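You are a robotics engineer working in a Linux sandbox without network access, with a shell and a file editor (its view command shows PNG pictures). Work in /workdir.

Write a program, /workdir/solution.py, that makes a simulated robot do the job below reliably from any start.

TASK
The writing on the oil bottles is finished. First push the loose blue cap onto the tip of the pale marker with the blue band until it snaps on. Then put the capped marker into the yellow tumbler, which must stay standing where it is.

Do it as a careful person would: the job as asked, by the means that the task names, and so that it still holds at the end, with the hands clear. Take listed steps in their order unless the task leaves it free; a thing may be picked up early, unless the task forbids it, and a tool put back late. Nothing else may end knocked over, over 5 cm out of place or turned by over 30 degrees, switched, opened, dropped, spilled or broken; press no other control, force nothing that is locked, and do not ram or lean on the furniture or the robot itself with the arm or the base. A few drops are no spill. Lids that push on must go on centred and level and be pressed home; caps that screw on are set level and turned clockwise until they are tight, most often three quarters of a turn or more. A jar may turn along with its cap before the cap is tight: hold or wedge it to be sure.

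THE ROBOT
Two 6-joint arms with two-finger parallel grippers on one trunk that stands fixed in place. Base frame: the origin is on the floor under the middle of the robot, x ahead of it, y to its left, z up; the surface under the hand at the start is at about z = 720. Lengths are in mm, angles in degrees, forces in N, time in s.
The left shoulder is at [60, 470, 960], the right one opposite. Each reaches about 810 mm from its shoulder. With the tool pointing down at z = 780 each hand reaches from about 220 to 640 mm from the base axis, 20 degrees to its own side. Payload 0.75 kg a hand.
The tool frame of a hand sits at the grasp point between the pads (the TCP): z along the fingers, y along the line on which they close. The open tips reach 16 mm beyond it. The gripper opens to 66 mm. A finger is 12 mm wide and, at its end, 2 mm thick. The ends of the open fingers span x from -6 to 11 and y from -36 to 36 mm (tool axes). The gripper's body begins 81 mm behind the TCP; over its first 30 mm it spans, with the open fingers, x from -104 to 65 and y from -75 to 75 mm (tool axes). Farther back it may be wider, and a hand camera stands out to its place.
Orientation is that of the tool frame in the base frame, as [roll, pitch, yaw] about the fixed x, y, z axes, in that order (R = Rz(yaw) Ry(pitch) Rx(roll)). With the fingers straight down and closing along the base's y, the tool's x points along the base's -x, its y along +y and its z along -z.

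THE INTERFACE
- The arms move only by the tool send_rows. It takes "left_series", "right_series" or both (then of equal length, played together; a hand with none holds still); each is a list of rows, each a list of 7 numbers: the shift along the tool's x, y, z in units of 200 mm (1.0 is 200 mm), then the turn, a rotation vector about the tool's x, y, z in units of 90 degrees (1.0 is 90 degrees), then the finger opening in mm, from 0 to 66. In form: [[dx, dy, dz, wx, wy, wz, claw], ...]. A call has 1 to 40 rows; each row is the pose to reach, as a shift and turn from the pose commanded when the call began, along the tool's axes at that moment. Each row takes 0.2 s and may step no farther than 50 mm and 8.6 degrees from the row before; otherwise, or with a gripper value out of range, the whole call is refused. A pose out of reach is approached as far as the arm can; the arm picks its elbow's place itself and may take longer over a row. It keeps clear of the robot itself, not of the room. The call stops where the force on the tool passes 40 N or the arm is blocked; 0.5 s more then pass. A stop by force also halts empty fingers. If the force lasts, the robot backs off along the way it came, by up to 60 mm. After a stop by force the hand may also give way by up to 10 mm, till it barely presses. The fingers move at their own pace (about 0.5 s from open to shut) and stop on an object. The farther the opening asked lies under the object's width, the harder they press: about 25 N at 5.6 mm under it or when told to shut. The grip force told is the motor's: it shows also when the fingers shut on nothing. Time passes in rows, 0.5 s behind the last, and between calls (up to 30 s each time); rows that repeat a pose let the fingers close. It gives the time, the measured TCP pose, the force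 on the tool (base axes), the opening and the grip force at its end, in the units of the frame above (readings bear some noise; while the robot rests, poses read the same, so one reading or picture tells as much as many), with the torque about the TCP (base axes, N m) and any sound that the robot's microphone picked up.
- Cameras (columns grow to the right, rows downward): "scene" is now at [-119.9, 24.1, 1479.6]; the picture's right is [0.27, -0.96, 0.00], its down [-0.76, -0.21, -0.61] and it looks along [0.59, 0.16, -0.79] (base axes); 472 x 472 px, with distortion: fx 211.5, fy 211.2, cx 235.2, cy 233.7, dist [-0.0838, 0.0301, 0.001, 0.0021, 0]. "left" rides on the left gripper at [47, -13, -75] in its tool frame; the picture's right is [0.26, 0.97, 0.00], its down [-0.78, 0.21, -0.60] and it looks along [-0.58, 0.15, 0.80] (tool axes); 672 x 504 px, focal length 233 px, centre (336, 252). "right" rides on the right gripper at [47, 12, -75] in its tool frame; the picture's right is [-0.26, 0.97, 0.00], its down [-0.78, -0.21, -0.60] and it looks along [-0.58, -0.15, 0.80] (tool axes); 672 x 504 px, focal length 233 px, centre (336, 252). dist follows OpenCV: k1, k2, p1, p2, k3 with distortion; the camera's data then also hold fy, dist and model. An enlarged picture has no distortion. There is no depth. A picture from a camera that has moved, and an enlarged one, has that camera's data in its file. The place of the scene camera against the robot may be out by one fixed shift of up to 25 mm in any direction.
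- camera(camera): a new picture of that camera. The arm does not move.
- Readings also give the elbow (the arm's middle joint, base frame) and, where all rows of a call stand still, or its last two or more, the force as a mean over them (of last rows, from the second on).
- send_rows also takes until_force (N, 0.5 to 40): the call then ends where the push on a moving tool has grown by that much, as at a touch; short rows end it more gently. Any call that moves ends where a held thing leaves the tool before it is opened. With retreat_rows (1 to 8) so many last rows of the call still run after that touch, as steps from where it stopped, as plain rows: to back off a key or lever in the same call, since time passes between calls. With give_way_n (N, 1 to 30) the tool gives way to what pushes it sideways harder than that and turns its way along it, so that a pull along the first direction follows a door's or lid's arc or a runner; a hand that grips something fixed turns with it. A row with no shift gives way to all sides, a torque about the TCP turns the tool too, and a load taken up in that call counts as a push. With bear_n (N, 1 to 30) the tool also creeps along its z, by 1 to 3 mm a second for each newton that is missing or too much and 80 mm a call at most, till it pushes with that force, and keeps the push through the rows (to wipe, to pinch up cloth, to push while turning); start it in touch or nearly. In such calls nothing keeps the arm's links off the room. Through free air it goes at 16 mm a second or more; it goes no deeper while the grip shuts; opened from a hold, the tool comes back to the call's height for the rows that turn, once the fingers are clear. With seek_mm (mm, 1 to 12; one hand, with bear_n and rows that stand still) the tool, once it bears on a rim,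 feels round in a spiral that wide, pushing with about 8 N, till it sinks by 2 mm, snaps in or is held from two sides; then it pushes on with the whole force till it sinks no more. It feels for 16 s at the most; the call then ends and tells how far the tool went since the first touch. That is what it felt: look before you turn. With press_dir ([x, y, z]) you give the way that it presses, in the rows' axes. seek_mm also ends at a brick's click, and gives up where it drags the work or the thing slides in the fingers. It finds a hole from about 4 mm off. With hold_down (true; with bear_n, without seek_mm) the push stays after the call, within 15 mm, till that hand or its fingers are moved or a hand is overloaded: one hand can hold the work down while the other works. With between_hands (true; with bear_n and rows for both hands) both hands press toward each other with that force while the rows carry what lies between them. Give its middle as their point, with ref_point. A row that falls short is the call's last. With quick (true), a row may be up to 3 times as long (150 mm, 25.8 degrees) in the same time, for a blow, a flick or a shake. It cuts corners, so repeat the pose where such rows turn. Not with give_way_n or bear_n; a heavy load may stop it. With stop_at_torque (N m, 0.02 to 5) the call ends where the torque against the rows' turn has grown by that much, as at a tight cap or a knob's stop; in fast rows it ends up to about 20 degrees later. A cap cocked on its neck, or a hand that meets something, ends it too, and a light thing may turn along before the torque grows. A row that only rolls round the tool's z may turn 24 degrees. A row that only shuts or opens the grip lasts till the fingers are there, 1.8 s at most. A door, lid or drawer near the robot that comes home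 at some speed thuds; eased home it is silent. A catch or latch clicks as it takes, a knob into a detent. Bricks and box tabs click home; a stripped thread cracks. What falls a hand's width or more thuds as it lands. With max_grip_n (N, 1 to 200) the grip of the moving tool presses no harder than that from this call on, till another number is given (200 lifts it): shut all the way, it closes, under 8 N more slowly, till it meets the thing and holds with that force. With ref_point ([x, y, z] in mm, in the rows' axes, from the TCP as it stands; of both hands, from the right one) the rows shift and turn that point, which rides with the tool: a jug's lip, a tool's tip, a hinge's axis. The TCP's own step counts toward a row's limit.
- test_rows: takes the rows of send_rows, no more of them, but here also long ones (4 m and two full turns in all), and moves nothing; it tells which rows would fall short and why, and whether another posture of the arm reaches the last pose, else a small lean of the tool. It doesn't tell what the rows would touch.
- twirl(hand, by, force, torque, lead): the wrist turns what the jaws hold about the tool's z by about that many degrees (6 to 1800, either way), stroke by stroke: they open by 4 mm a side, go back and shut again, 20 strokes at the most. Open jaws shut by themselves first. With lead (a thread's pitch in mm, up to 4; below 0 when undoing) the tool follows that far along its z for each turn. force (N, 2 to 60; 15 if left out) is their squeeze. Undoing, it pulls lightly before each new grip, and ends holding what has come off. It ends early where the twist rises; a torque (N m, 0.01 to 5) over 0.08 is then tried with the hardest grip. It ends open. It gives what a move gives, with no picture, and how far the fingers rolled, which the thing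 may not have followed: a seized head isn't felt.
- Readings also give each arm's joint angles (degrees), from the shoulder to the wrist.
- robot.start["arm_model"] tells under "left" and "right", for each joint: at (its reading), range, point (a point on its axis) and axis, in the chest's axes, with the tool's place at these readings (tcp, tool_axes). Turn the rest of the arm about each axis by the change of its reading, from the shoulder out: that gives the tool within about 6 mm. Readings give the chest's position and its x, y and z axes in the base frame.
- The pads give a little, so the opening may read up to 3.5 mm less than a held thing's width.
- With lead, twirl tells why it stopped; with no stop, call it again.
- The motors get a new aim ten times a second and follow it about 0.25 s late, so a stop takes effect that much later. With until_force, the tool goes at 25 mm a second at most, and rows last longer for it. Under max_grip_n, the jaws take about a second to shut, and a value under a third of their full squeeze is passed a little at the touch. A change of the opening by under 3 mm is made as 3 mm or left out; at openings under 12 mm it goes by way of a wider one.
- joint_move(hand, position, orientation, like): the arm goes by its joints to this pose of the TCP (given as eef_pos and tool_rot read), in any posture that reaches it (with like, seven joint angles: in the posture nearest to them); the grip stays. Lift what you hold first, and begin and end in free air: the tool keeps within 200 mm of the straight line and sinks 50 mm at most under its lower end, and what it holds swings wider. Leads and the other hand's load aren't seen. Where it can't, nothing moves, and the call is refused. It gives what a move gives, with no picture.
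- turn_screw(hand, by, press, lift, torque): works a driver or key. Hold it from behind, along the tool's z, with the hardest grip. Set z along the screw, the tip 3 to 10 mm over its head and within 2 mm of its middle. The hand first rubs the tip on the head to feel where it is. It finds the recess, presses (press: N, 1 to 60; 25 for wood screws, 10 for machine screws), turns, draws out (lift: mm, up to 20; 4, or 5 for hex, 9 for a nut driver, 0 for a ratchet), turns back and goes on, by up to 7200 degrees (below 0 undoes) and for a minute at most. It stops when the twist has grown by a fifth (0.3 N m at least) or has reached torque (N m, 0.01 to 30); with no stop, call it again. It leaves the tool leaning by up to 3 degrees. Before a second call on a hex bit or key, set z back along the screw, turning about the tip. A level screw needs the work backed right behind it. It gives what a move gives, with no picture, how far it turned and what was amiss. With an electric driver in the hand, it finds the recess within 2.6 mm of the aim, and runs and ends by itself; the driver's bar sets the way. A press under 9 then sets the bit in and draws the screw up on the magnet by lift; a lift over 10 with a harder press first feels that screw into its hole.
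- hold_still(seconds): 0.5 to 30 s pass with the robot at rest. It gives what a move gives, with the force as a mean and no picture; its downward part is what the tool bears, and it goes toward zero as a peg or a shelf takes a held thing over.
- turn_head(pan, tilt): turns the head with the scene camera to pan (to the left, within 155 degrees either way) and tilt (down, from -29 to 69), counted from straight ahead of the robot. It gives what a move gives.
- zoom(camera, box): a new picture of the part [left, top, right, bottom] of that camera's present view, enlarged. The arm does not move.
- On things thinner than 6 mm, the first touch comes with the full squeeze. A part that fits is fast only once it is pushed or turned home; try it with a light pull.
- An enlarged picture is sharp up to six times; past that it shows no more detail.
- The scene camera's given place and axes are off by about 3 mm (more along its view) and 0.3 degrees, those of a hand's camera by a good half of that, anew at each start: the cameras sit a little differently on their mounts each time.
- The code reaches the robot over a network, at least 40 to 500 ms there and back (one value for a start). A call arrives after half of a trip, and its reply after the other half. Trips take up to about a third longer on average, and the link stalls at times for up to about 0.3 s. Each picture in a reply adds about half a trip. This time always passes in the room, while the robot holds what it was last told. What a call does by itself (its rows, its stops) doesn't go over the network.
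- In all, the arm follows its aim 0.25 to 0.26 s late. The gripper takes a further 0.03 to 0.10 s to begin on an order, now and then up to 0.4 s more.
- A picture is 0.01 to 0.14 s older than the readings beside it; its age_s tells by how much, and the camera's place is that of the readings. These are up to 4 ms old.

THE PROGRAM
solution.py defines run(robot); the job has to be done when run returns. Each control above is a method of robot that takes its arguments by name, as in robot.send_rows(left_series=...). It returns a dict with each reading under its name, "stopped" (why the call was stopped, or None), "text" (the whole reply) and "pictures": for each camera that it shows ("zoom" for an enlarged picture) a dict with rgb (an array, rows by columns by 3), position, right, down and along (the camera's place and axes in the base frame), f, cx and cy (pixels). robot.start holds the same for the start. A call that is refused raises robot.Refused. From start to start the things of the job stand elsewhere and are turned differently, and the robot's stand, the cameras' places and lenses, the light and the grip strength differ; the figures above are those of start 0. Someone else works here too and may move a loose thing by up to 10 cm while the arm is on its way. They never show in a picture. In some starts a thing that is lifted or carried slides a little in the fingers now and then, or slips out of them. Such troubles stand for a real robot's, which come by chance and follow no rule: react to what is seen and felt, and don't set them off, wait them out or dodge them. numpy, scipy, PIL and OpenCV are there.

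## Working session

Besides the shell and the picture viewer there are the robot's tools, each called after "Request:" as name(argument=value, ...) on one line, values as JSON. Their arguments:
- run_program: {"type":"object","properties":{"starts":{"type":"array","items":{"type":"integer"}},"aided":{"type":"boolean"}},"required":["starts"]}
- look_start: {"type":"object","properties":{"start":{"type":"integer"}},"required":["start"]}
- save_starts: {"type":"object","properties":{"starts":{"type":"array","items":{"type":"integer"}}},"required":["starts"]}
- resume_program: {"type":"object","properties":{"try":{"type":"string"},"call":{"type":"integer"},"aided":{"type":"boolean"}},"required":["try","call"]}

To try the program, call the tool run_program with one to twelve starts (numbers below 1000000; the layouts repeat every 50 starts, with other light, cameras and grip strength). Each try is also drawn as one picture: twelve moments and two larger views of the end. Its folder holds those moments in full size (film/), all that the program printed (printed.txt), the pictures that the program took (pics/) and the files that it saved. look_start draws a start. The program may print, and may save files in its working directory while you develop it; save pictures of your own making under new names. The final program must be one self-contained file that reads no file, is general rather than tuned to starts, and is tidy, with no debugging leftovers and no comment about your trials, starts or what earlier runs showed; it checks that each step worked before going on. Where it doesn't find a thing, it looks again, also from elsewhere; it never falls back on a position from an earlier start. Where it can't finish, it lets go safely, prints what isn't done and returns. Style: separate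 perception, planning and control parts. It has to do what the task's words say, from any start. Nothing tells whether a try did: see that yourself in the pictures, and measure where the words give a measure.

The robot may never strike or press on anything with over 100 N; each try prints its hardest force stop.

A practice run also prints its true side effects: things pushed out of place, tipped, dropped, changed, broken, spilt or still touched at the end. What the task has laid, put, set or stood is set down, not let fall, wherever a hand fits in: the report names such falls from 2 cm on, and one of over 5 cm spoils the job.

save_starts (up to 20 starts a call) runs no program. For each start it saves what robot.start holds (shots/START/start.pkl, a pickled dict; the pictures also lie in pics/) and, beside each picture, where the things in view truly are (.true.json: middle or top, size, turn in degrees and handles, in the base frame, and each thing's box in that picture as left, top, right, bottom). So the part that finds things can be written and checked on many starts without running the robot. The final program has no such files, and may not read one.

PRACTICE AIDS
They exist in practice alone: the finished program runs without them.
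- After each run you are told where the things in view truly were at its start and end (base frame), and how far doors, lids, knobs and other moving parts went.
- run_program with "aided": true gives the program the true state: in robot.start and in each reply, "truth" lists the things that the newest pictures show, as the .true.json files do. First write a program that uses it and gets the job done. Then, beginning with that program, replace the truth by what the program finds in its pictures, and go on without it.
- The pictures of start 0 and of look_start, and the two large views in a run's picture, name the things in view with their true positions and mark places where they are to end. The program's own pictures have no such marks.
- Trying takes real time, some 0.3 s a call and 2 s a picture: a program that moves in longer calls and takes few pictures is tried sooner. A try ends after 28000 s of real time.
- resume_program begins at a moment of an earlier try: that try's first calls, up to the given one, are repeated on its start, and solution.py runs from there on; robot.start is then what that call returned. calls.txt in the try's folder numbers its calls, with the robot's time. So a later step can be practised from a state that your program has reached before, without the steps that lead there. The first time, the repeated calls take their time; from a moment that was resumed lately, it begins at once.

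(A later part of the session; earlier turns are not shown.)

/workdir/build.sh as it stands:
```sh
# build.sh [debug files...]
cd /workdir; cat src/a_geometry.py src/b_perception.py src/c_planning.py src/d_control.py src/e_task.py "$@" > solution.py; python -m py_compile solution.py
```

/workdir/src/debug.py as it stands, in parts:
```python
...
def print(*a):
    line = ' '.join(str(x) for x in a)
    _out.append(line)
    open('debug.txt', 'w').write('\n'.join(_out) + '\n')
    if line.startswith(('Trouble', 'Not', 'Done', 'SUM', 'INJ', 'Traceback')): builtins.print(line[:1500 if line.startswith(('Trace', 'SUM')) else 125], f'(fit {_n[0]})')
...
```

```bash
cd /workdir && bash build.sh && cp solution.py tmp/solution_028.py && diff tmp/solution_024.py solution.py; awk 'length > 120 {print FILENAME": "FNR}' solution.py; python -m pyflakes solution.py 2>/dev/null; grep -nE "open\(|pickle|truth|debug|imwrite|\.save\(" solution.py; ls runs | sed 's/.*_start//' | sort -n | uniq | tr '\n' ' '; ls shots 2>/dev/null | sort -n | tr '\n' ' '; cat tmp/ends.py
```

```text
863a864,870
> def forearm_spheres(elbow, wrist, tool):
>     """Spheres that cover a forearm, with the wrist's motor, which stands out square to the hand's bend."""
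>     motor = np.array([(0, -22, -50, 40), (0, -22, -78, 42)], float)
>     return np.vstack([np.c_[np.linspace(wrist, elbow, 7), np.full(7, 40.0)],
>                       placed(pose_along(wrist, wrist - elbow, tool[:3, 2]), motor)])
> 
> 
1003,1004c1010,1016
< def table_cost(hand, room, tool, limit=np.inf):
<     """What speaks against a hand going down to the table at a tool pose."""
---
> def withdrawn(tool):
>     """Where a hand goes once it has let go of a thing at a tool pose."""
>     return shifted(tool @ along(-40), 25 * Z)
> 
> 
> def table_cost(hand, room, tool, away, limit=np.inf):
>     """What speaks against a hand going down to the table at a tool pose, and from there to away(tool)."""
1006c1018
<     for stage in (tool, backed_off(tool)):
---
>     for stage in (tool, away(tool)):
1026c1038
<         cost += table_cost(hand, room, place @ grasp.tool, least - cost)
---
>         cost += table_cost(hand, room, place @ grasp.tool, backed_off, least - cost)
1102c1114
<         cost = table_cost(hand, room, tool) + 3 * shortfall(clear, 60) if clear > 20 else np.inf
---
>         cost = table_cost(hand, room, tool, withdrawn) + 3 * shortfall(clear, 60) if clear > 20 else np.inf
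1302c1314
<                  np.c_[np.linspace(wrist, elbow, 7), np.full(7, 40.0)]]
---
>                  forearm_spheres(elbow, wrist, tool)]
1672c1684
<         hand.glide(shifted(hand.pose @ along(-40), 25 * Z))
---
>         hand.glide(withdrawn(hand.pose))
0 1 2 3 4 5 6 7 8 9 10 11 12 13 14 15 16 17 18 19 20 21 22 23 24 25 26 27 28 29 30 31 32 33 34 35 36 37 38 39 40 41 42 43 50 51 52 53 54 55 56 57 58 59 60 61 62 63 64 65 66 67 68 69 85 100 101 102 103 104 106 108 109 111 113 117 118 119 135 0 1 2 3 4 5 6 7 8 9 10 11 12 13 14 15 16 17 18 19 import sys,glob,json,numpy as np,cv2
from PIL import Image
ims=[]
for d in sorted(glob.glob(f'/workdir/runs/{sys.argv[1]}_start*')):
    z=sorted(glob.glob(d+'/pics/*zoom.png'))
    hand=[f for f in z if json.load(open(f[:-3]+'json'))['position'][2]<1400][-1]
    pair=[np.array(Image.open(f).convert('RGB').resize((w,250))) for f,w in ((hand,333),(z[-1],250))]
    i=np.ascontiguousarray(np.hstack(pair));cv2.putText(i,d.split('_')[-1],(4,18),0,.6,(255,0,0),2);ims.append(i)
while len(ims)%3: ims.append(ims[0]*0)
Image.fromarray(np.vstack([np.hstack(ims[k:k+3]) for k in range(0,len(ims),3)])).save('/workdir/tmp/ends.png')
```

Request:
run_program(starts=[44,45,46,47,48,49,170,179,185,256,308,361])

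```text
start 44: the program ran to its end; ended at 176 s after 119 calls; force stops 0; side effects: none; picture: runs/028_start44/film.png
truly, at the start (base frame, mm): blue marker middle [302.0, 109.0, 729.0], turned -2.0 degrees; yellow tumbler middle [413.0, 204.0, 791.0], turned 97.0 degrees; blue marker cap middle [290.0, -71.0, 738.0], turned -90.0 degrees
truly, at the end (base frame, mm): blue marker middle [422.0, 209.0, 788.0], turned 115.0 degrees; yellow tumbler middle [413.0, 204.0, 791.0], turned 97.0 degrees; blue marker cap middle [435.0, 219.0, 843.0], turned -116.0 degrees; maroon rag middle [567.0, -320.0, 731.0], its own corners [[527.0, -182.0, 721.0], [451.0, -407.0, 727.0], [626.0, -418.0, 724.0], [661.0, -270.0, 725.0]], 63% lying open; second oil bottle press disc middle [709.0, -440.0, 882.0], turned to 0.0 degrees (shut 0.0, open 22.0); white cap middle [709.0, -440.0, 868.0], turned -107.0 degrees; first oil bottle press disc middle [728.0, -369.0, 882.0], turned to 0.0 degrees (shut 0.0, open 22.0); white cap middle [728.0, -369.0, 868.0], turned -94.0 degrees; near sanitiser bottle press disc middle [711.0, -228.0, 882.0], turned to 14.0 degrees (shut 0.0, open 22.0); white cap middle [712.0, -228.0, 868.0], turned -52.0 degrees; white cap middle [708.0, -548.0, 868.0], turned -86.0 degrees; blank oil bottle middle [709.0, -440.0, 797.0], turned -107.0 degrees; masking tape roll middle [639.0, -521.0, 729.0], turned -70.0 degrees
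truly, parts that move: near sanitiser bottle press disc turns from 0 (shut) to 22 (open) degrees: 14 at the start, 14 to 14 on the way, 14 at the end; third oil bottle press disc turns from 0 (shut) to 22 (open) degrees: 0 at the start, 0 to 0 on the way, 0 at the end; second oil bottle press disc turns from 0 (shut) to 22 (open) degrees: 0 at the start, 0 to 0 on the way, 0 at the end; first oil bottle press disc turns from 0 (shut) to 22 (open) degrees: 0 at the start, 0 to 0 on the way, 0 at the end
Done: the capped marker stands in the tumbler.

start 45: the program ran to its end; ended at 169 s after 115 calls; force stops 0; side effects: none; picture: runs/028_start45/film.png
truly, at the start (base frame, mm): blue marker middle [352.0, 109.0, 729.0], turned -2.0 degrees; yellow tumbler middle [331.0, 298.0, 791.0], turned 3.0 degrees; blue marker cap middle [340.0, -71.0, 738.0], turned -90.0 degrees
truly, at the end (base frame, mm): blue marker middle [341.0, 297.0, 789.0], turned 72.0 degrees; yellow tumbler middle [331.0, 298.0, 791.0], turned 3.0 degrees; blue marker cap middle [358.0, 298.0, 843.0], turned -2.0 degrees; maroon rag middle [617.0, -320.0, 731.0], its own corners [[577.0, -182.0, 721.0], [501.0, -407.0, 727.0], [676.0, -418.0, 724.0], [711.0, -270.0, 725.0]], 63% lying open
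truly, parts that move: near sanitiser bottle press disc turns from 0 (shut) to 22 (open) degrees: 14 at the start, 14 to 14 on the way, 14 at the end
Done: the capped marker stands in the tumbler.

start 46: the program ran to its end; ended at 150 s after 113 calls; force stops 0; side effects: none; picture: runs/028_start46/film.png
truly, at the start (base frame, mm): blue marker middle [352.0, 109.0, 729.0], turned -2.0 degrees; yellow tumbler middle [412.0, 305.0, 791.0], turned -172.0 degrees; blue marker cap middle [340.0, -71.0, 738.0], turned -90.0 degrees
truly, at the end (base frame, mm): blue marker middle [423.0, 308.0, 789.0], turned 83.0 degrees; yellow tumbler middle [412.0, 305.0, 791.0], turned -172.0 degrees; blue marker cap middle [437.0, 315.0, 844.0], turned 7.0 degrees; maroon rag middle [617.0, -320.0, 731.0], its own corners [[577.0, -182.0, 721.0], [501.0, -407.0, 727.0], [676.0, -418.0, 724.0], [711.0, -270.0, 725.0]], 63% lying open
truly, parts that move: near sanitiser bottle press disc turns from 0 (shut) to 22 (open) degrees: 14 at the start, 14 to 14 on the way, 14 at the end
Done: the capped marker stands in the tumbler.

start 47: the program ran to its end; ended at 167 s after 117 calls; force stops 0; side effects: none; picture: runs/028_start47/film.png
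truly, at the start (base frame, mm): blue marker middle [352.0, 59.0, 729.0], turned -2.0 degrees; yellow tumbler middle [423.0, 213.0, 791.0], turned -100.0 degrees; blue marker cap middle [340.0, -121.0, 738.0], turned -90.0 degrees
truly, at the end (base frame, mm): blue marker middle [432.0, 216.0, 789.0], turned 98.0 degrees; yellow tumbler middle [423.0, 213.0, 791.0], turned -100.0 degrees; blue marker cap middle [450.0, 217.0, 843.0], turned 1.0 degrees; maroon rag middle [617.0, -370.0, 731.0], its own corners [[577.0, -232.0, 721.0], [501.0, -457.0, 727.0], [676.0, -468.0, 724.0], [711.0, -320.0, 725.0]], 63% lying open
truly, parts that move: near sanitiser bottle press disc turns from 0 (shut) to 22 (open) degrees: 14 at the start, 14 to 14 on the way, 14 at the end
Done: the capped marker stands in the tumbler.

start 48: the program ran to its end; ended at 155 s after 117 calls; force stops 0; side effects: none; picture: runs/028_start48/film.png
truly, at the start (base frame, mm): blue marker middle [352.0, 59.0, 729.0], turned -2.0 degrees; yellow tumbler middle [370.0, 200.0, 791.0], turned -178.0 degrees; blue marker cap middle [340.0, -121.0, 738.0], turned -90.0 degrees
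truly, at the end (base frame, mm): blue marker middle [384.0, 201.0, 789.0], turned 85.0 degrees; yellow tumbler middle [370.0, 200.0, 791.0], turned -178.0 degrees; blue marker cap middle [398.0, 202.0, 844.0], turned 178.0 degrees; maroon rag middle [617.0, -370.0, 731.0], its own corners [[577.0, -232.0, 721.0], [501.0, -457.0, 727.0], [676.0, -468.0, 724.0], [711.0, -320.0, 725.0]], 63% lying open
truly, parts that move: near sanitiser bottle press disc turns from 0 (shut) to 22 (open) degrees: 14 at the start, 14 to 14 on the way, 14 at the end; first oil bottle press disc turns from 0 (shut) to 22 (open) degrees: 0 at the start, 0 to 0 on the way, 0 at the end
Done: the capped marker stands in the tumbler.

start 49: the program ran to its end; ended at 162 s after 111 calls; force stops 0; side effects: none; picture: runs/028_start49/film.png
truly, at the start (base frame, mm): blue marker middle [402.0, 109.0, 729.0], turned -2.0 degrees; yellow tumbler middle [498.0, 268.0, 791.0], turned 25.0 degrees; blue marker cap middle [390.0, -71.0, 738.0], turned -90.0 degrees
truly, at the end (base frame, mm): blue marker middle [509.0, 265.0, 789.0], turned 79.0 degrees; yellow tumbler middle [498.0, 268.0, 791.0], turned 25.0 degrees; blue marker cap middle [524.0, 259.0, 844.0], turned -14.0 degrees
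truly, parts that move: near sanitiser bottle press disc turns from 0 (shut) to 22 (open) degrees: 14 at the start, 14 to 14 on the way, 14 at the end
Done: the capped marker stands in the tumbler.

start 170: the program ran to its end; ended at 247 s after 164 calls; force stops 0; side effects: none; picture: runs/028_start170/film.png
truly, at the start (base frame, mm): blue marker middle [402.0, 9.0, 729.0], turned -2.0 degrees; yellow tumbler middle [508.0, 64.0, 791.0], turned 145.0 degrees; blue marker cap middle [390.0, -171.0, 738.0], turned -90.0 degrees
truly, at the end (base frame, mm): blue marker middle [495.0, 63.0, 789.0], turned 41.0 degrees; yellow tumbler middle [508.0, 64.0, 791.0], turned 145.0 degrees; blue marker cap middle [480.0, 67.0, 844.0], turned -35.0 degrees; maroon rag middle [667.0, -420.0, 731.0], its own corners [[627.0, -282.0, 721.0], [551.0, -507.0, 727.0], [726.0, -518.0, 724.0], [761.0, -370.0, 725.0]], 63% lying open
truly, parts that move: near sanitiser bottle press disc turns from 0 (shut) to 22 (open) degrees: 14 at the start, 14 to 14 on the way, 14 at the end
Done: the capped marker stands in the tumbler.

start 179: the program ran to its end; ended at 200 s after 134 calls; force stops 0; side effects: none; picture: runs/028_start179/film.png
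truly, at the start (base frame, mm): blue marker middle [402.0, 59.0, 729.0], turned -2.0 degrees; yellow tumbler middle [497.0, 14.0, 791.0], turned 72.0 degrees; blue marker cap middle [390.0, -121.0, 738.0], turned -90.0 degrees
truly, at the end (base frame, mm): blue marker middle [485.0, 21.0, 789.0], turned 6.0 degrees; yellow tumbler middle [497.0, 14.0, 791.0], turned 72.0 degrees; blue marker cap middle [476.0, 33.0, 844.0], turned -58.0 degrees
truly, parts that move: near sanitiser bottle press disc turns from 0 (shut) to 22 (open) degrees: 14 at the start, 14 to 14 on the way, 14 at the end
Done: the capped marker stands in the tumbler.

start 185: the program ran to its end; ended at 172 s after 123 calls; force stops 0; side effects: none; picture: runs/028_start185/film.png
truly, at the start (base frame, mm): blue marker middle [352.0, 59.0, 729.0], turned -2.0 degrees; yellow tumbler middle [432.0, 119.0, 791.0], turned -166.0 degrees; blue marker cap middle [340.0, -121.0, 738.0], turned -90.0 degrees
truly, at the end (base frame, mm): blue marker middle [441.0, 116.0, 789.0], turned 72.0 degrees; yellow tumbler middle [432.0, 119.0, 791.0], turned -166.0 degrees; blue marker cap middle [458.0, 113.0, 843.0], turned -17.0 degrees; maroon rag middle [617.0, -370.0, 731.0], its own corners [[577.0, -232.0, 721.0], [501.0, -457.0, 727.0], [676.0, -468.0, 724.0], [711.0, -320.0, 725.0]], 63% lying open
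truly, parts that move: near sanitiser bottle press disc turns from 0 (shut) to 22 (open) degrees: 14 at the start, 14 to 14 on the way, 14 at the end
Done: the capped marker stands in the tumbler.

start 256: the program ran to its end; ended at 190 s after 139 calls; force stops 0; side effects: none; picture: runs/028_start256/film.png
truly, at the start (base frame, mm): blue marker middle [402.0, 59.0, 729.0], turned -2.0 degrees; yellow tumbler middle [499.0, 30.0, 791.0], turned -19.0 degrees; blue marker cap middle [390.0, -121.0, 738.0], turned -90.0 degrees
truly, at the end (base frame, mm): blue marker middle [487.0, 40.0, 789.0], turned 10.0 degrees; yellow tumbler middle [499.0, 30.0, 791.0], turned -19.0 degrees; blue marker cap middle [479.0, 50.0, 845.0], turned -61.0 degrees
truly, parts that move: near sanitiser bottle press disc turns from 0 (shut) to 22 (open) degrees: 14 at the start, 14 to 14 on the way, 14 at the end
Done: the capped marker stands in the tumbler.

start 308: the program ran to its end; ended at 163 s after 111 calls; force stops 0; side effects: none; picture: runs/028_start308/film.png
truly, at the start (base frame, mm): blue marker middle [302.0, 109.0, 729.0], turned -2.0 degrees; yellow tumbler middle [389.0, 177.0, 791.0], turned 28.0 degrees; blue marker cap middle [290.0, -71.0, 738.0], turned -90.0 degrees
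truly, at the end (base frame, mm): blue marker middle [391.0, 164.0, 789.0], turned 109.0 degrees; yellow tumbler middle [389.0, 177.0, 791.0], turned 28.0 degrees; blue marker cap middle [391.0, 148.0, 843.0], turned -146.0 degrees; maroon rag middle [567.0, -321.0, 731.0], its own corners [[527.0, -182.0, 721.0], [451.0, -407.0, 727.0], [626.0, -418.0, 724.0], [661.0, -270.0, 725.0]], 63% lying open; second oil bottle press disc middle [709.0, -441.0, 882.0], turned to 0.0 degrees (shut 0.0, open 22.0); white cap middle [709.0, -441.0, 868.0], turned -107.0 degrees; first oil bottle press disc middle [728.0, -369.0, 882.0], turned to 0.0 degrees (shut 0.0, open 22.0); white cap middle [728.0, -369.0, 868.0], turned -94.0 degrees; near sanitiser bottle press disc middle [711.0, -228.0, 882.0], turned to 14.0 degrees (shut 0.0, open 22.0)
truly, parts that move: near sanitiser bottle press disc turns from 0 (shut) to 22 (open) degrees: 14 at the start, 14 to 14 on the way, 14 at the end; first oil bottle press disc turns from 0 (shut) to 22 (open) degrees: 0 at the start, 0 to 0 on the way, 0 at the end; second oil bottle press disc turns from 0 (shut) to 22 (open) degrees: 0 at the start, 0 to 0 on the way, 0 at the end
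Done: the capped marker stands in the tumbler.

start 361: the program ran to its end; ended at 217 s after 142 calls; force stops 0; side effects: none; picture: runs/028_start361/film.png
truly, at the start (base frame, mm): blue marker middle [402.0, 59.0, 729.0], turned -2.0 degrees; yellow tumbler middle [487.0, 42.0, 791.0], turned 69.0 degrees; blue marker cap middle [390.0, -121.0, 738.0], turned -90.0 degrees
truly, at the end (base frame, mm): blue marker middle [476.0, 51.0, 789.0], turned 42.0 degrees; yellow tumbler middle [487.0, 42.0, 791.0], turned 69.0 degrees; blue marker cap middle [463.0, 56.0, 845.0], turned -31.0 degrees
truly, parts that move: near sanitiser bottle press disc turns from 0 (shut) to 22 (open) degrees: 14 at the start, 14 to 14 on the way, 14 at the end; first oil bottle press disc turns from 0 (shut) to 22 (open) degrees: 0 at the start, 0 to 0 on the way, 0 at the end
Done: the capped marker stands in the tumbler.
```

```bash
cd /workdir && python tmp/ends.py 028 && python - <<'EOF'
import numpy as np
E={44:([422,209,788],[435,219,843],[413,204]),45:([341,297,789],[358,298,843],[331,298]),46:([423,308,789],[437,315,844],[412,305]),47:([432,216,789],[450,217,843],[423,213]),48:([384,201,789],[398,202,844],[370,200]),49:([509,265,789],[524,259,844],[498,268]),170:([495,63,789],[480,67,844],[508,64]),179:([485,21,789],[476,33,844],[497,14]),185:([441,116,789],[458,113,843],[432,119]),256:([487,40,789],[479,50,845],[499,30]),308:([391,164,789],[391,148,843],[389,177]),361:([476,51,789],[463,56,845],[487,42])}
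for k,(m,c,t) in E.items(): print(k, 'cap-marker', round(float(np.linalg.norm(np.subtract(m,c))),1), 'marker off tumbler axis', round(float(np.linalg.norm(np.subtract(m[:2],t))),1))
EOF
```

```text
44 cap-marker 57.4 marker off tumbler axis 10.3
45 cap-marker 56.6 marker off tumbler axis 10.0
46 cap-marker 57.2 marker off tumbler axis 11.4
47 cap-marker 56.9 marker off tumbler axis 9.5
48 cap-marker 56.8 marker off tumbler axis 14.0
49 cap-marker 57.3 marker off tumbler axis 11.4
170 cap-marker 57.1 marker off tumbler axis 13.0
179 cap-marker 57.0 marker off tumbler axis 13.9
185 cap-marker 56.7 marker off tumbler axis 9.5
256 cap-marker 57.4 marker off tumbler axis 15.6
308 cap-marker 56.3 marker off tumbler axis 13.2
361 cap-marker 57.7 marker off tumbler axis 14.2
```

View /workdir/tmp/ends.png

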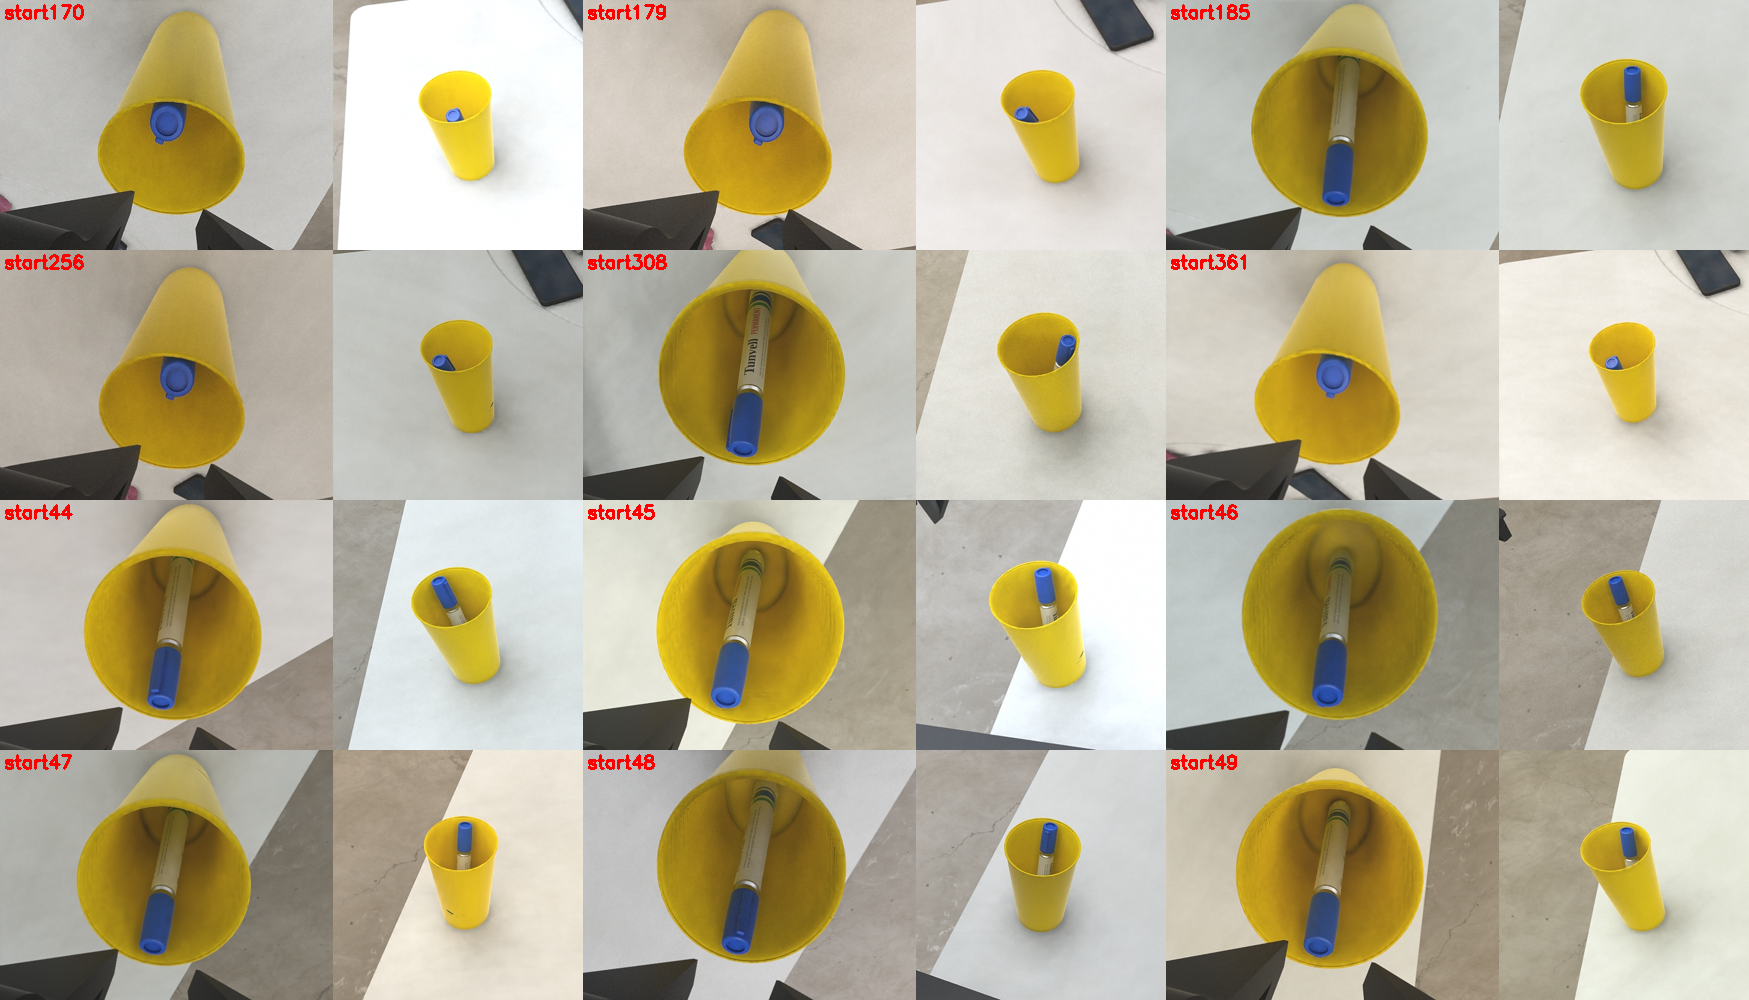

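View /workdir/runs/028_start44/film.png

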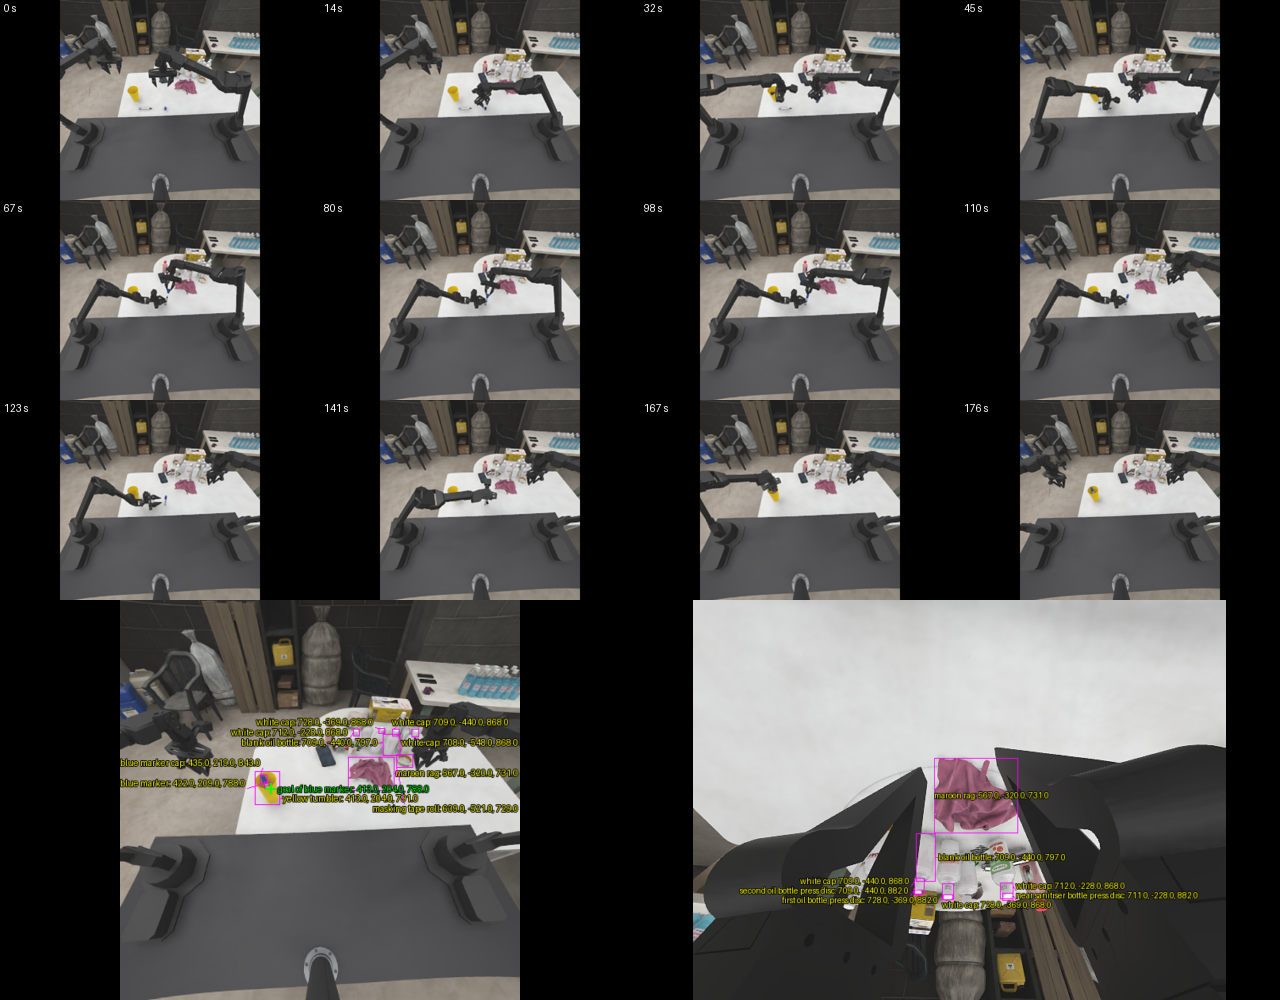

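Request:
run_program(starts=[1001,2053,3104,4157,5209,6262,7314,8366,9418,10471,11523,12575])

```text
start 1001: the program ran to its end; ended at 156 s after 107 calls; force stops 0; side effects: none; picture: runs/029_start1001/film.png
truly, at the start (base frame, mm): blue marker middle [402.0, 109.0, 729.0], turned -2.0 degrees; yellow tumbler middle [451.0, 284.0, 791.0], turned 156.0 degrees; blue marker cap middle [390.0, -71.0, 738.0], turned -90.0 degrees
truly, at the end (base frame, mm): blue marker middle [461.0, 279.0, 789.0], turned 83.0 degrees; yellow tumbler middle [451.0, 284.0, 791.0], turned 156.0 degrees; blue marker cap middle [475.0, 271.0, 844.0], turned -16.0 degrees
truly, parts that move: near sanitiser bottle press disc turns from 0 (shut) to 22 (open) degrees: 14 at the start, 14 to 14 on the way, 14 at the end
Done: the capped marker stands in the tumbler.

start 2053: the program ran to its end; ended at 154 s after 116 calls; force stops 0; side effects: none; picture: runs/029_start2053/film.png
truly, at the start (base frame, mm): blue marker middle [352.0, 109.0, 729.0], turned -2.0 degrees; yellow tumbler middle [362.0, 287.0, 791.0], turned 1.0 degrees; blue marker cap middle [340.0, -71.0, 738.0], turned -90.0 degrees
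truly, at the end (base frame, mm): blue marker middle [371.0, 293.0, 788.0], turned 86.0 degrees; yellow tumbler middle [362.0, 287.0, 791.0], turned 1.0 degrees; blue marker cap middle [385.0, 301.0, 843.0], turned -147.0 degrees; maroon rag middle [617.0, -320.0, 731.0], its own corners [[577.0, -182.0, 721.0], [501.0, -407.0, 727.0], [676.0, -418.0, 724.0], [711.0, -270.0, 725.0]], 63% lying open
truly, parts that move: near sanitiser bottle press disc turns from 0 (shut) to 22 (open) degrees: 14 at the start, 14 to 14 on the way, 14 at the end; first oil bottle press disc turns from 0 (shut) to 22 (open) degrees: 0 at the start, 0 to 0 on the way, 0 at the end
Done: the capped marker stands in the tumbler.

start 3104: the program ran to its end; ended at 153 s after 116 calls; force stops 0; side effects: none; picture: runs/029_start3104/film.png
truly, at the start (base frame, mm): blue marker middle [402.0, 59.0, 729.0], turned -2.0 degrees; yellow tumbler middle [519.0, 144.0, 791.0], turned -156.0 degrees; blue marker cap middle [390.0, -121.0, 738.0], turned -90.0 degrees
truly, at the end (base frame, mm): blue marker middle [518.0, 147.0, 789.0], turned 25.0 degrees; yellow tumbler middle [519.0, 144.0, 791.0], turned -156.0 degrees; blue marker cap middle [518.0, 146.0, 846.0], turned -46.0 degrees
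truly, parts that move: near sanitiser bottle press disc turns from 0 (shut) to 22 (open) degrees: 14 at the start, 14 to 14 on the way, 14 at the end
Done: the capped marker stands in the tumbler.

start 4157: the program ran to its end; ended at 164 s after 117 calls; force stops 0; side effects: none; picture: runs/029_start4157/film.png
truly, at the start (base frame, mm): blue marker middle [402.0, 59.0, 729.0], turned -2.0 degrees; yellow tumbler middle [458.0, 191.0, 791.0], turned 92.0 degrees; blue marker cap middle [390.0, -121.0, 738.0], turned -90.0 degrees
truly, at the end (base frame, mm): blue marker middle [466.0, 192.0, 788.0], turned 93.0 degrees; yellow tumbler middle [458.0, 191.0, 791.0], turned 92.0 degrees; blue marker cap middle [484.0, 193.0, 843.0], turned -2.0 degrees
truly, parts that move: near sanitiser bottle press disc turns from 0 (shut) to 22 (open) degrees: 14 at the start, 14 to 14 on the way, 14 at the end
Done: the capped marker stands in the tumbler.

start 5209: the program ran to its end; ended at 144 s after 109 calls; force stops 0; side effects: none; picture: runs/029_start5209/film.png
truly, at the start (base frame, mm): blue marker middle [352.0, 59.0, 729.0], turned -2.0 degrees; yellow tumbler middle [286.0, 202.0, 791.0], turned 69.0 degrees; blue marker cap middle [340.0, -121.0, 738.0], turned -90.0 degrees
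truly, at the end (base frame, mm): blue marker middle [298.0, 203.0, 789.0], turned 80.0 degrees; yellow tumbler middle [286.0, 202.0, 791.0], turned 69.0 degrees; blue marker cap middle [313.0, 203.0, 844.0], turned -13.0 degrees; maroon rag middle [617.0, -371.0, 731.0], its own corners [[577.0, -232.0, 721.0], [501.0, -457.0, 727.0], [676.0, -468.0, 724.0], [711.0, -320.0, 725.0]], 63% lying open
truly, parts that move: near sanitiser bottle press disc turns from 0 (shut) to 22 (open) degrees: 14 at the start, 14 to 14 on the way, 14 at the end
Done: the capped marker stands in the tumbler.

start 6262: the program ran to its end; ended at 171 s after 123 calls; force stops 0; side effects: none; picture: runs/029_start6262/film.png
truly, at the start (base frame, mm): blue marker middle [352.0, 59.0, 729.0], turned -2.0 degrees; yellow tumbler middle [366.0, 201.0, 791.0], turned -65.0 degrees; blue marker cap middle [340.0, -121.0, 738.0], turned -90.0 degrees
truly, at the end (base frame, mm): blue marker middle [379.0, 201.0, 789.0], turned 89.0 degrees; yellow tumbler middle [366.0, 201.0, 791.0], turned -65.0 degrees; blue marker cap middle [394.0, 201.0, 844.0], turned 171.0 degrees; maroon rag middle [617.0, -371.0, 731.0], its own corners [[577.0, -232.0, 721.0], [501.0, -457.0, 727.0], [676.0, -468.0, 724.0], [711.0, -320.0, 725.0]], 63% lying open
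truly, parts that move: near sanitiser bottle press disc turns from 0 (shut) to 22 (open) degrees: 14 at the start, 14 to 14 on the way, 14 at the end; first oil bottle press disc turns from 0 (shut) to 22 (open) degrees: 0 at the start, 0 to 0 on the way, 0 at the end
Done: the capped marker stands in the tumbler.

start 7314: the program ran to its end; ended at 206 s after 114 calls; force stops 0; side effects: none; picture: runs/029_start7314/film.png
truly, at the start (base frame, mm): blue marker middle [352.0, 59.0, 729.0], turned -2.0 degrees; yellow tumbler middle [473.0, 236.0, 791.0], turned 69.0 degrees; blue marker cap middle [340.0, -121.0, 738.0], turned -90.0 degrees
truly, at the end (base frame, mm): blue marker middle [472.0, 238.0, 789.0], turned 83.0 degrees; yellow tumbler middle [473.0, 236.0, 791.0], turned 69.0 degrees; blue marker cap middle [473.0, 238.0, 846.0], turned -13.0 degrees; maroon rag middle [617.0, -370.0, 731.0], its own corners [[577.0, -232.0, 721.0], [501.0, -457.0, 727.0], [676.0, -468.0, 724.0], [711.0, -320.0, 725.0]], 63% lying open
truly, parts that move: near sanitiser bottle press disc turns from 0 (shut) to 22 (open) degrees: 14 at the start, 14 to 14 on the way, 14 at the end
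Done: the capped marker stands in the tumbler.

start 8366: the program ran to its end; ended at 225 s after 164 calls; force stops 0; side effects: none; picture: runs/029_start8366/film.png
truly, at the start (base frame, mm): blue marker middle [402.0, 59.0, 729.0], turned -2.0 degrees; yellow tumbler middle [489.0, 99.0, 791.0], turned 23.0 degrees; blue marker cap middle [390.0, -121.0, 738.0], turned -90.0 degrees
truly, at the end (base frame, mm): blue marker middle [500.0, 96.0, 788.0], turned 57.0 degrees; yellow tumbler middle [489.0, 99.0, 791.0], turned 23.0 degrees; blue marker cap middle [515.0, 89.0, 843.0], turned 154.0 degrees
truly, parts that move: near sanitiser bottle press disc turns from 0 (shut) to 22 (open) degrees: 14 at the start, 14 to 14 on the way, 14 at the end
Trouble: the right hand doesn't see the marker
Done: the capped marker stands in the tumbler.

start 9418: the program ran to its end; ended at 173 s after 122 calls; force stops 0; side effects: none; picture: runs/029_start9418/film.png
truly, at the start (base frame, mm): blue marker middle [402.0, 109.0, 729.0], turned -2.0 degrees; yellow tumbler middle [502.0, 200.0, 791.0], turned -41.0 degrees; blue marker cap middle [390.0, -71.0, 738.0], turned -90.0 degrees
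truly, at the end (base frame, mm): blue marker middle [500.0, 200.0, 789.0], turned 93.0 degrees; yellow tumbler middle [502.0, 200.0, 791.0], turned -41.0 degrees; blue marker cap middle [501.0, 200.0, 846.0], turned -2.0 degrees
truly, parts that move: near sanitiser bottle press disc turns from 0 (shut) to 22 (open) degrees: 14 at the start, 14 to 14 on the way, 14 at the end
Done: the capped marker stands in the tumbler.

start 10471: the program ran to its end; ended at 154 s after 115 calls; force stops 0; side effects: none; picture: runs/029_start10471/film.png
truly, at the start (base frame, mm): blue marker middle [352.0, 59.0, 729.0], turned -2.0 degrees; yellow tumbler middle [347.0, 212.0, 791.0], turned 176.0 degrees; blue marker cap middle [340.0, -121.0, 738.0], turned -90.0 degrees
truly, at the end (base frame, mm): blue marker middle [356.0, 205.0, 789.0], turned 45.0 degrees; yellow tumbler middle [347.0, 212.0, 791.0], turned 176.0 degrees; blue marker cap middle [369.0, 196.0, 844.0], turned -45.0 degrees; maroon rag middle [617.0, -371.0, 731.0], its own corners [[577.0, -232.0, 721.0], [501.0, -457.0, 727.0], [676.0, -468.0, 724.0], [711.0, -320.0, 725.0]], 63% lying open
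truly, parts that move: near sanitiser bottle press disc turns from 0 (shut) to 22 (open) degrees: 14 at the start, 14 to 14 on the way, 14 at the end
Done: the capped marker stands in the tumbler.

start 11523: the program ran to its end; ended at 148 s after 110 calls; force stops 0; side effects: none; picture: runs/029_start11523/film.png
truly, at the start (base frame, mm): blue marker middle [402.0, 59.0, 729.0], turned -2.0 degrees; yellow tumbler middle [517.0, 238.0, 791.0], turned 6.0 degrees; blue marker cap middle [390.0, -121.0, 738.0], turned -90.0 degrees
truly, at the end (base frame, mm): blue marker middle [518.0, 240.0, 789.0], turned 85.0 degrees; yellow tumbler middle [517.0, 238.0, 791.0], turned 6.0 degrees; blue marker cap middle [519.0, 239.0, 846.0], turned 3.0 degrees
truly, parts that move: near sanitiser bottle press disc turns from 0 (shut) to 22 (open) degrees: 14 at the start, 14 to 14 on the way, 14 at the end
Done: the capped marker stands in the tumbler.

start 12575: the program ran to its end; ended at 152 s after 113 calls; force stops 0; side effects: none; picture: runs/029_start12575/film.png
truly, at the start (base frame, mm): blue marker middle [402.0, 109.0, 729.0], turned -2.0 degrees; yellow tumbler middle [423.0, 264.0, 791.0], turned 170.0 degrees; blue marker cap middle [390.0, -71.0, 738.0], turned -90.0 degrees
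truly, at the end (base frame, mm): blue marker middle [433.0, 272.0, 789.0], turned 112.0 degrees; yellow tumbler middle [423.0, 264.0, 791.0], turned 170.0 degrees; blue marker cap middle [446.0, 279.0, 844.0], turned 31.0 degrees
truly, parts that move: near sanitiser bottle press disc turns from 0 (shut) to 22 (open) degrees: 14 at the start, 14 to 14 on the way, 14 at the end
Done: the capped marker stands in the tumbler.
```

Request:
run_program(starts=[20026,31077,42128,53180,64232,75283,86334,97386,108437,219488,330540,441591])

```text
start 20026: the program ran to its end; ended at 169 s after 122 calls; force stops 0; side effects: none; picture: runs/030_start20026/film.png
truly, at the start (base frame, mm): blue marker middle [352.0, 109.0, 729.0], turned -2.0 degrees; yellow tumbler middle [461.0, 245.0, 791.0], turned -150.0 degrees; blue marker cap middle [340.0, -71.0, 738.0], turned -90.0 degrees
truly, at the end (base frame, mm): blue marker middle [470.0, 242.0, 789.0], turned 95.0 degrees; yellow tumbler middle [461.0, 245.0, 791.0], turned -150.0 degrees; blue marker cap middle [487.0, 242.0, 843.0], turned -3.0 degrees; maroon rag middle [617.0, -321.0, 731.0], its own corners [[577.0, -182.0, 721.0], [501.0, -407.0, 727.0], [676.0, -418.0, 724.0], [711.0, -270.0, 725.0]], 63% lying open
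truly, parts that move: near sanitiser bottle press disc turns from 0 (shut) to 22 (open) degrees: 14 at the start, 14 to 14 on the way, 14 at the end
Done: the capped marker stands in the tumbler.

start 31077: the program ran to its end; ended at 162 s after 122 calls; force stops 0; side effects: none; picture: runs/030_start31077/film.png
truly, at the start (base frame, mm): blue marker middle [352.0, 59.0, 729.0], turned -2.0 degrees; yellow tumbler middle [460.0, 216.0, 791.0], turned 76.0 degrees; blue marker cap middle [340.0, -121.0, 738.0], turned -90.0 degrees
truly, at the end (base frame, mm): blue marker middle [471.0, 213.0, 789.0], turned 79.0 degrees; yellow tumbler middle [460.0, 216.0, 791.0], turned 76.0 degrees; blue marker cap middle [485.0, 205.0, 844.0], turned -29.0 degrees; maroon rag middle [617.0, -371.0, 731.0], its own corners [[577.0, -232.0, 721.0], [501.0, -457.0, 727.0], [676.0, -468.0, 724.0], [711.0, -320.0, 725.0]], 63% lying open
truly, parts that move: near sanitiser bottle press disc turns from 0 (shut) to 22 (open) degrees: 14 at the start, 14 to 14 on the way, 14 at the end
Done: the capped marker stands in the tumbler.

start 42128: the program ran to its end; ended at 168 s after 114 calls; force stops 0; side effects: none; picture: runs/030_start42128/film.png
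truly, at the start (base frame, mm): blue marker middle [402.0, 59.0, 729.0], turned -2.0 degrees; yellow tumbler middle [494.0, 153.0, 791.0], turned -18.0 degrees; blue marker cap middle [390.0, -121.0, 738.0], turned -90.0 degrees
truly, at the end (base frame, mm): blue marker middle [503.0, 150.0, 789.0], turned 94.0 degrees; yellow tumbler middle [494.0, 153.0, 791.0], turned -18.0 degrees; blue marker cap middle [520.0, 148.0, 843.0], turned 6.0 degrees
truly, parts that move: near sanitiser bottle press disc turns from 0 (shut) to 22 (open) degrees: 14 at the start, 14 to 14 on the way, 14 at the end
Done: the capped marker stands in the tumbler.

start 53180: the program ran to its end; ended at 212 s after 124 calls; force stops 0; side effects: none; picture: runs/030_start53180/film.png
truly, at the start (base frame, mm): blue marker middle [402.0, 109.0, 729.0], turned -2.0 degrees; yellow tumbler middle [501.0, 168.0, 791.0], turned -66.0 degrees; blue marker cap middle [390.0, -71.0, 738.0], turned -90.0 degrees
truly, at the end (base frame, mm): blue marker middle [501.0, 168.0, 789.0], turned 85.0 degrees; yellow tumbler middle [501.0, 168.0, 791.0], turned -66.0 degrees; blue marker cap middle [502.0, 168.0, 846.0], turned -31.0 degrees
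truly, parts that move: near sanitiser bottle press disc turns from 0 (shut) to 22 (open) degrees: 14 at the start, 14 to 14 on the way, 14 at the end
Done: the capped marker stands in the tumbler.

start 64232: the program ran to its end; ended at 200 s after 116 calls; force stops 0; side effects: none; picture: runs/030_start64232/film.png
truly, at the start (base frame, mm): blue marker middle [352.0, 59.0, 729.0], turned -2.0 degrees; yellow tumbler middle [427.0, 235.0, 791.0], turned 6.0 degrees; blue marker cap middle [340.0, -121.0, 738.0], turned -90.0 degrees
truly, at the end (base frame, mm): blue marker middle [436.0, 228.0, 788.0], turned 77.0 degrees; yellow tumbler middle [427.0, 235.0, 791.0], turned 6.0 degrees; blue marker cap middle [450.0, 221.0, 844.0], turned 155.0 degrees; maroon rag middle [617.0, -370.0, 731.0], its own corners [[577.0, -232.0, 721.0], [501.0, -457.0, 727.0], [676.0, -468.0, 724.0], [711.0, -320.0, 725.0]], 63% lying open
truly, parts that move: near sanitiser bottle press disc turns from 0 (shut) to 22 (open) degrees: 14 at the start, 14 to 14 on the way, 14 at the end; first oil bottle press disc turns from 0 (shut) to 22 (open) degrees: 0 at the start, 0 to 0 on the way, 0 at the end
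Done: the capped marker stands in the tumbler.

start 75283: the program ran to its end; ended at 188 s after 115 calls; force stops 0; side effects: none; picture: runs/030_start75283/film.png
truly, at the start (base frame, mm): blue marker middle [352.0, 59.0, 729.0], turned -2.0 degrees; yellow tumbler middle [466.0, 103.0, 791.0], turned 136.0 degrees; blue marker cap middle [340.0, -121.0, 738.0], turned -90.0 degrees
truly, at the end (base frame, mm): blue marker middle [462.0, 103.0, 789.0], turned 81.0 degrees; yellow tumbler middle [466.0, 103.0, 791.0], turned 136.0 degrees; blue marker cap middle [463.0, 103.0, 846.0], turned -30.0 degrees; maroon rag middle [617.0, -371.0, 731.0], its own corners [[577.0, -232.0, 721.0], [501.0, -457.0, 727.0], [676.0, -468.0, 724.0], [711.0, -320.0, 725.0]], 63% lying open
truly, parts that move: near sanitiser bottle press disc turns from 0 (shut) to 22 (open) degrees: 14 at the start, 14 to 14 on the way, 14 at the end
Done: the capped marker stands in the tumbler.

start 86334: the program ran to its end; ended at 171 s after 135 calls; force stops 0; side effects: none; picture: runs/030_start86334/film.png
truly, at the start (base frame, mm): blue marker middle [402.0, 59.0, 729.0], turned -2.0 degrees; yellow tumbler middle [491.0, 228.0, 791.0], turned 145.0 degrees; blue marker cap middle [390.0, -121.0, 738.0], turned -90.0 degrees
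truly, at the end (base frame, mm): blue marker middle [500.0, 233.0, 789.0], turned 108.0 degrees; yellow tumbler middle [491.0, 228.0, 791.0], turned 145.0 degrees; blue marker cap middle [514.0, 242.0, 844.0], turned 27.0 degrees
truly, parts that move: near sanitiser bottle press disc turns from 0 (shut) to 22 (open) degrees: 14 at the start, 14 to 14 on the way, 14 at the end
Trouble: the left hand was stopped: stopped in row 7 (left hand): the held thing left the tool; the commanded pose is now the measured one
Done: the capped marker stands in the tumbler.

start 97386: the program ran to its end; ended at 171 s after 122 calls; force stops 0; side effects: none; picture: runs/030_start97386/film.png
truly, at the start (base frame, mm): blue marker middle [352.0, 59.0, 729.0], turned -2.0 degrees; yellow tumbler middle [437.0, 180.0, 791.0], turned 83.0 degrees; blue marker cap middle [340.0, -121.0, 738.0], turned -90.0 degrees
truly, at the end (base frame, mm): blue marker middle [447.0, 175.0, 789.0], turned 88.0 degrees; yellow tumbler middle [437.0, 180.0, 791.0], turned 83.0 degrees; blue marker cap middle [461.0, 168.0, 844.0], turned -26.0 degrees; maroon rag middle [617.0, -371.0, 731.0], its own corners [[577.0, -232.0, 721.0], [501.0, -457.0, 727.0], [676.0, -468.0, 724.0], [711.0, -320.0, 725.0]], 63% lying open
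truly, parts that move: near sanitiser bottle press disc turns from 0 (shut) to 22 (open) degrees: 14 at the start, 14 to 14 on the way, 14 at the end
Done: the capped marker stands in the tumbler.

start 108437: the program ran to its end; ended at 159 s after 119 calls; force stops 0; side effects: none; picture: runs/030_start108437/film.png
truly, at the start (base frame, mm): blue marker middle [402.0, 59.0, 729.0], turned -2.0 degrees; yellow tumbler middle [500.0, 178.0, 791.0], turned 133.0 degrees; blue marker cap middle [390.0, -121.0, 738.0], turned -90.0 degrees
truly, at the end (base frame, mm): blue marker middle [496.0, 178.0, 789.0], turned 84.0 degrees; yellow tumbler middle [500.0, 178.0, 791.0], turned 133.0 degrees; blue marker cap middle [497.0, 178.0, 846.0], turned -16.0 degrees
truly, parts that move: near sanitiser bottle press disc turns from 0 (shut) to 22 (open) degrees: 14 at the start, 14 to 14 on the way, 14 at the end
Done: the capped marker stands in the tumbler.

start 219488: the program ran to its end; ended at 221 s after 120 calls; force stops 0; side effects: none; picture: runs/030_start219488/film.png
truly, at the start (base frame, mm): blue marker middle [352.0, 109.0, 729.0], turned -2.0 degrees; yellow tumbler middle [393.0, 293.0, 791.0], turned 8.0 degrees; blue marker cap middle [340.0, -71.0, 738.0], turned -90.0 degrees
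truly, at the end (base frame, mm): blue marker middle [403.0, 297.0, 789.0], turned 110.0 degrees; yellow tumbler middle [393.0, 293.0, 791.0], turned 8.0 degrees; blue marker cap middle [417.0, 305.0, 844.0], turned 13.0 degrees; maroon rag middle [617.0, -320.0, 731.0], its own corners [[577.0, -182.0, 721.0], [501.0, -407.0, 727.0], [676.0, -418.0, 724.0], [711.0, -270.0, 725.0]], 63% lying open
truly, parts that move: near sanitiser bottle press disc turns from 0 (shut) to 22 (open) degrees: 14 at the start, 14 to 14 on the way, 14 at the end
Done: the capped marker stands in the tumbler.

start 330540: the program ran to its end; ended at 165 s after 115 calls; force stops 0; side effects: none; picture: runs/030_start330540/film.png
truly, at the start (base frame, mm): blue marker middle [352.0, 59.0, 729.0], turned -2.0 degrees; yellow tumbler middle [439.0, 144.0, 791.0], turned -156.0 degrees; blue marker cap middle [340.0, -121.0, 738.0], turned -90.0 degrees
truly, at the end (base frame, mm): blue marker middle [447.0, 137.0, 789.0], turned 94.0 degrees; yellow tumbler middle [439.0, 144.0, 791.0], turned -156.0 degrees; blue marker cap middle [462.0, 131.0, 844.0], turned -27.0 degrees; maroon rag middle [617.0, -371.0, 731.0], its own corners [[577.0, -232.0, 721.0], [501.0, -457.0, 727.0], [676.0, -468.0, 724.0], [711.0, -320.0, 725.0]], 63% lying open
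truly, parts that move: near sanitiser bottle press disc turns from 0 (shut) to 22 (open) degrees: 14 at the start, 14 to 14 on the way, 14 at the end; first oil bottle press disc turns from 0 (shut) to 22 (open) degrees: 0 at the start, 0 to 0 on the way, 0 at the end
Done: the capped marker stands in the tumbler.

start 441591: the program ran to its end; ended at 205 s after 110 calls; force stops 0; side effects: none; picture: runs/030_start441591/film.png
truly, at the start (base frame, mm): blue marker middle [302.0, 109.0, 729.0], turned -2.0 degrees; yellow tumbler middle [417.0, 244.0, 791.0], turned -21.0 degrees; blue marker cap middle [290.0, -71.0, 738.0], turned -90.0 degrees
truly, at the end (base frame, mm): blue marker middle [427.0, 248.0, 789.0], turned 80.0 degrees; yellow tumbler middle [417.0, 244.0, 791.0], turned -21.0 degrees; blue marker cap middle [442.0, 254.0, 844.0], turned 12.0 degrees; maroon rag middle [567.0, -321.0, 731.0], its own corners [[527.0, -182.0, 721.0], [451.0, -407.0, 727.0], [626.0, -418.0, 724.0], [661.0, -270.0, 725.0]], 63% lying open; white cap middle [709.0, -441.0, 868.0], turned -107.0 degrees; first oil bottle press disc middle [728.0, -369.0, 882.0], turned to 0.0 degrees (shut 0.0, open 22.0); white cap middle [728.0, -369.0, 868.0], turned -94.0 degrees; near sanitiser bottle press disc middle [711.0, -228.0, 882.0], turned to 14.0 degrees (shut 0.0, open 22.0); white cap middle [711.0, -229.0, 868.0], turned -52.0 degrees
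truly, parts that move: near sanitiser bottle press disc turns from 0 (shut) to 22 (open) degrees: 14 at the start, 14 to 14 on the way, 14 at the end; first oil bottle press disc turns from 0 (shut) to 22 (open) degrees: 0 at the start, 0 to 0 on the way, 0 at the end
Done: the capped marker stands in the tumbler.
```

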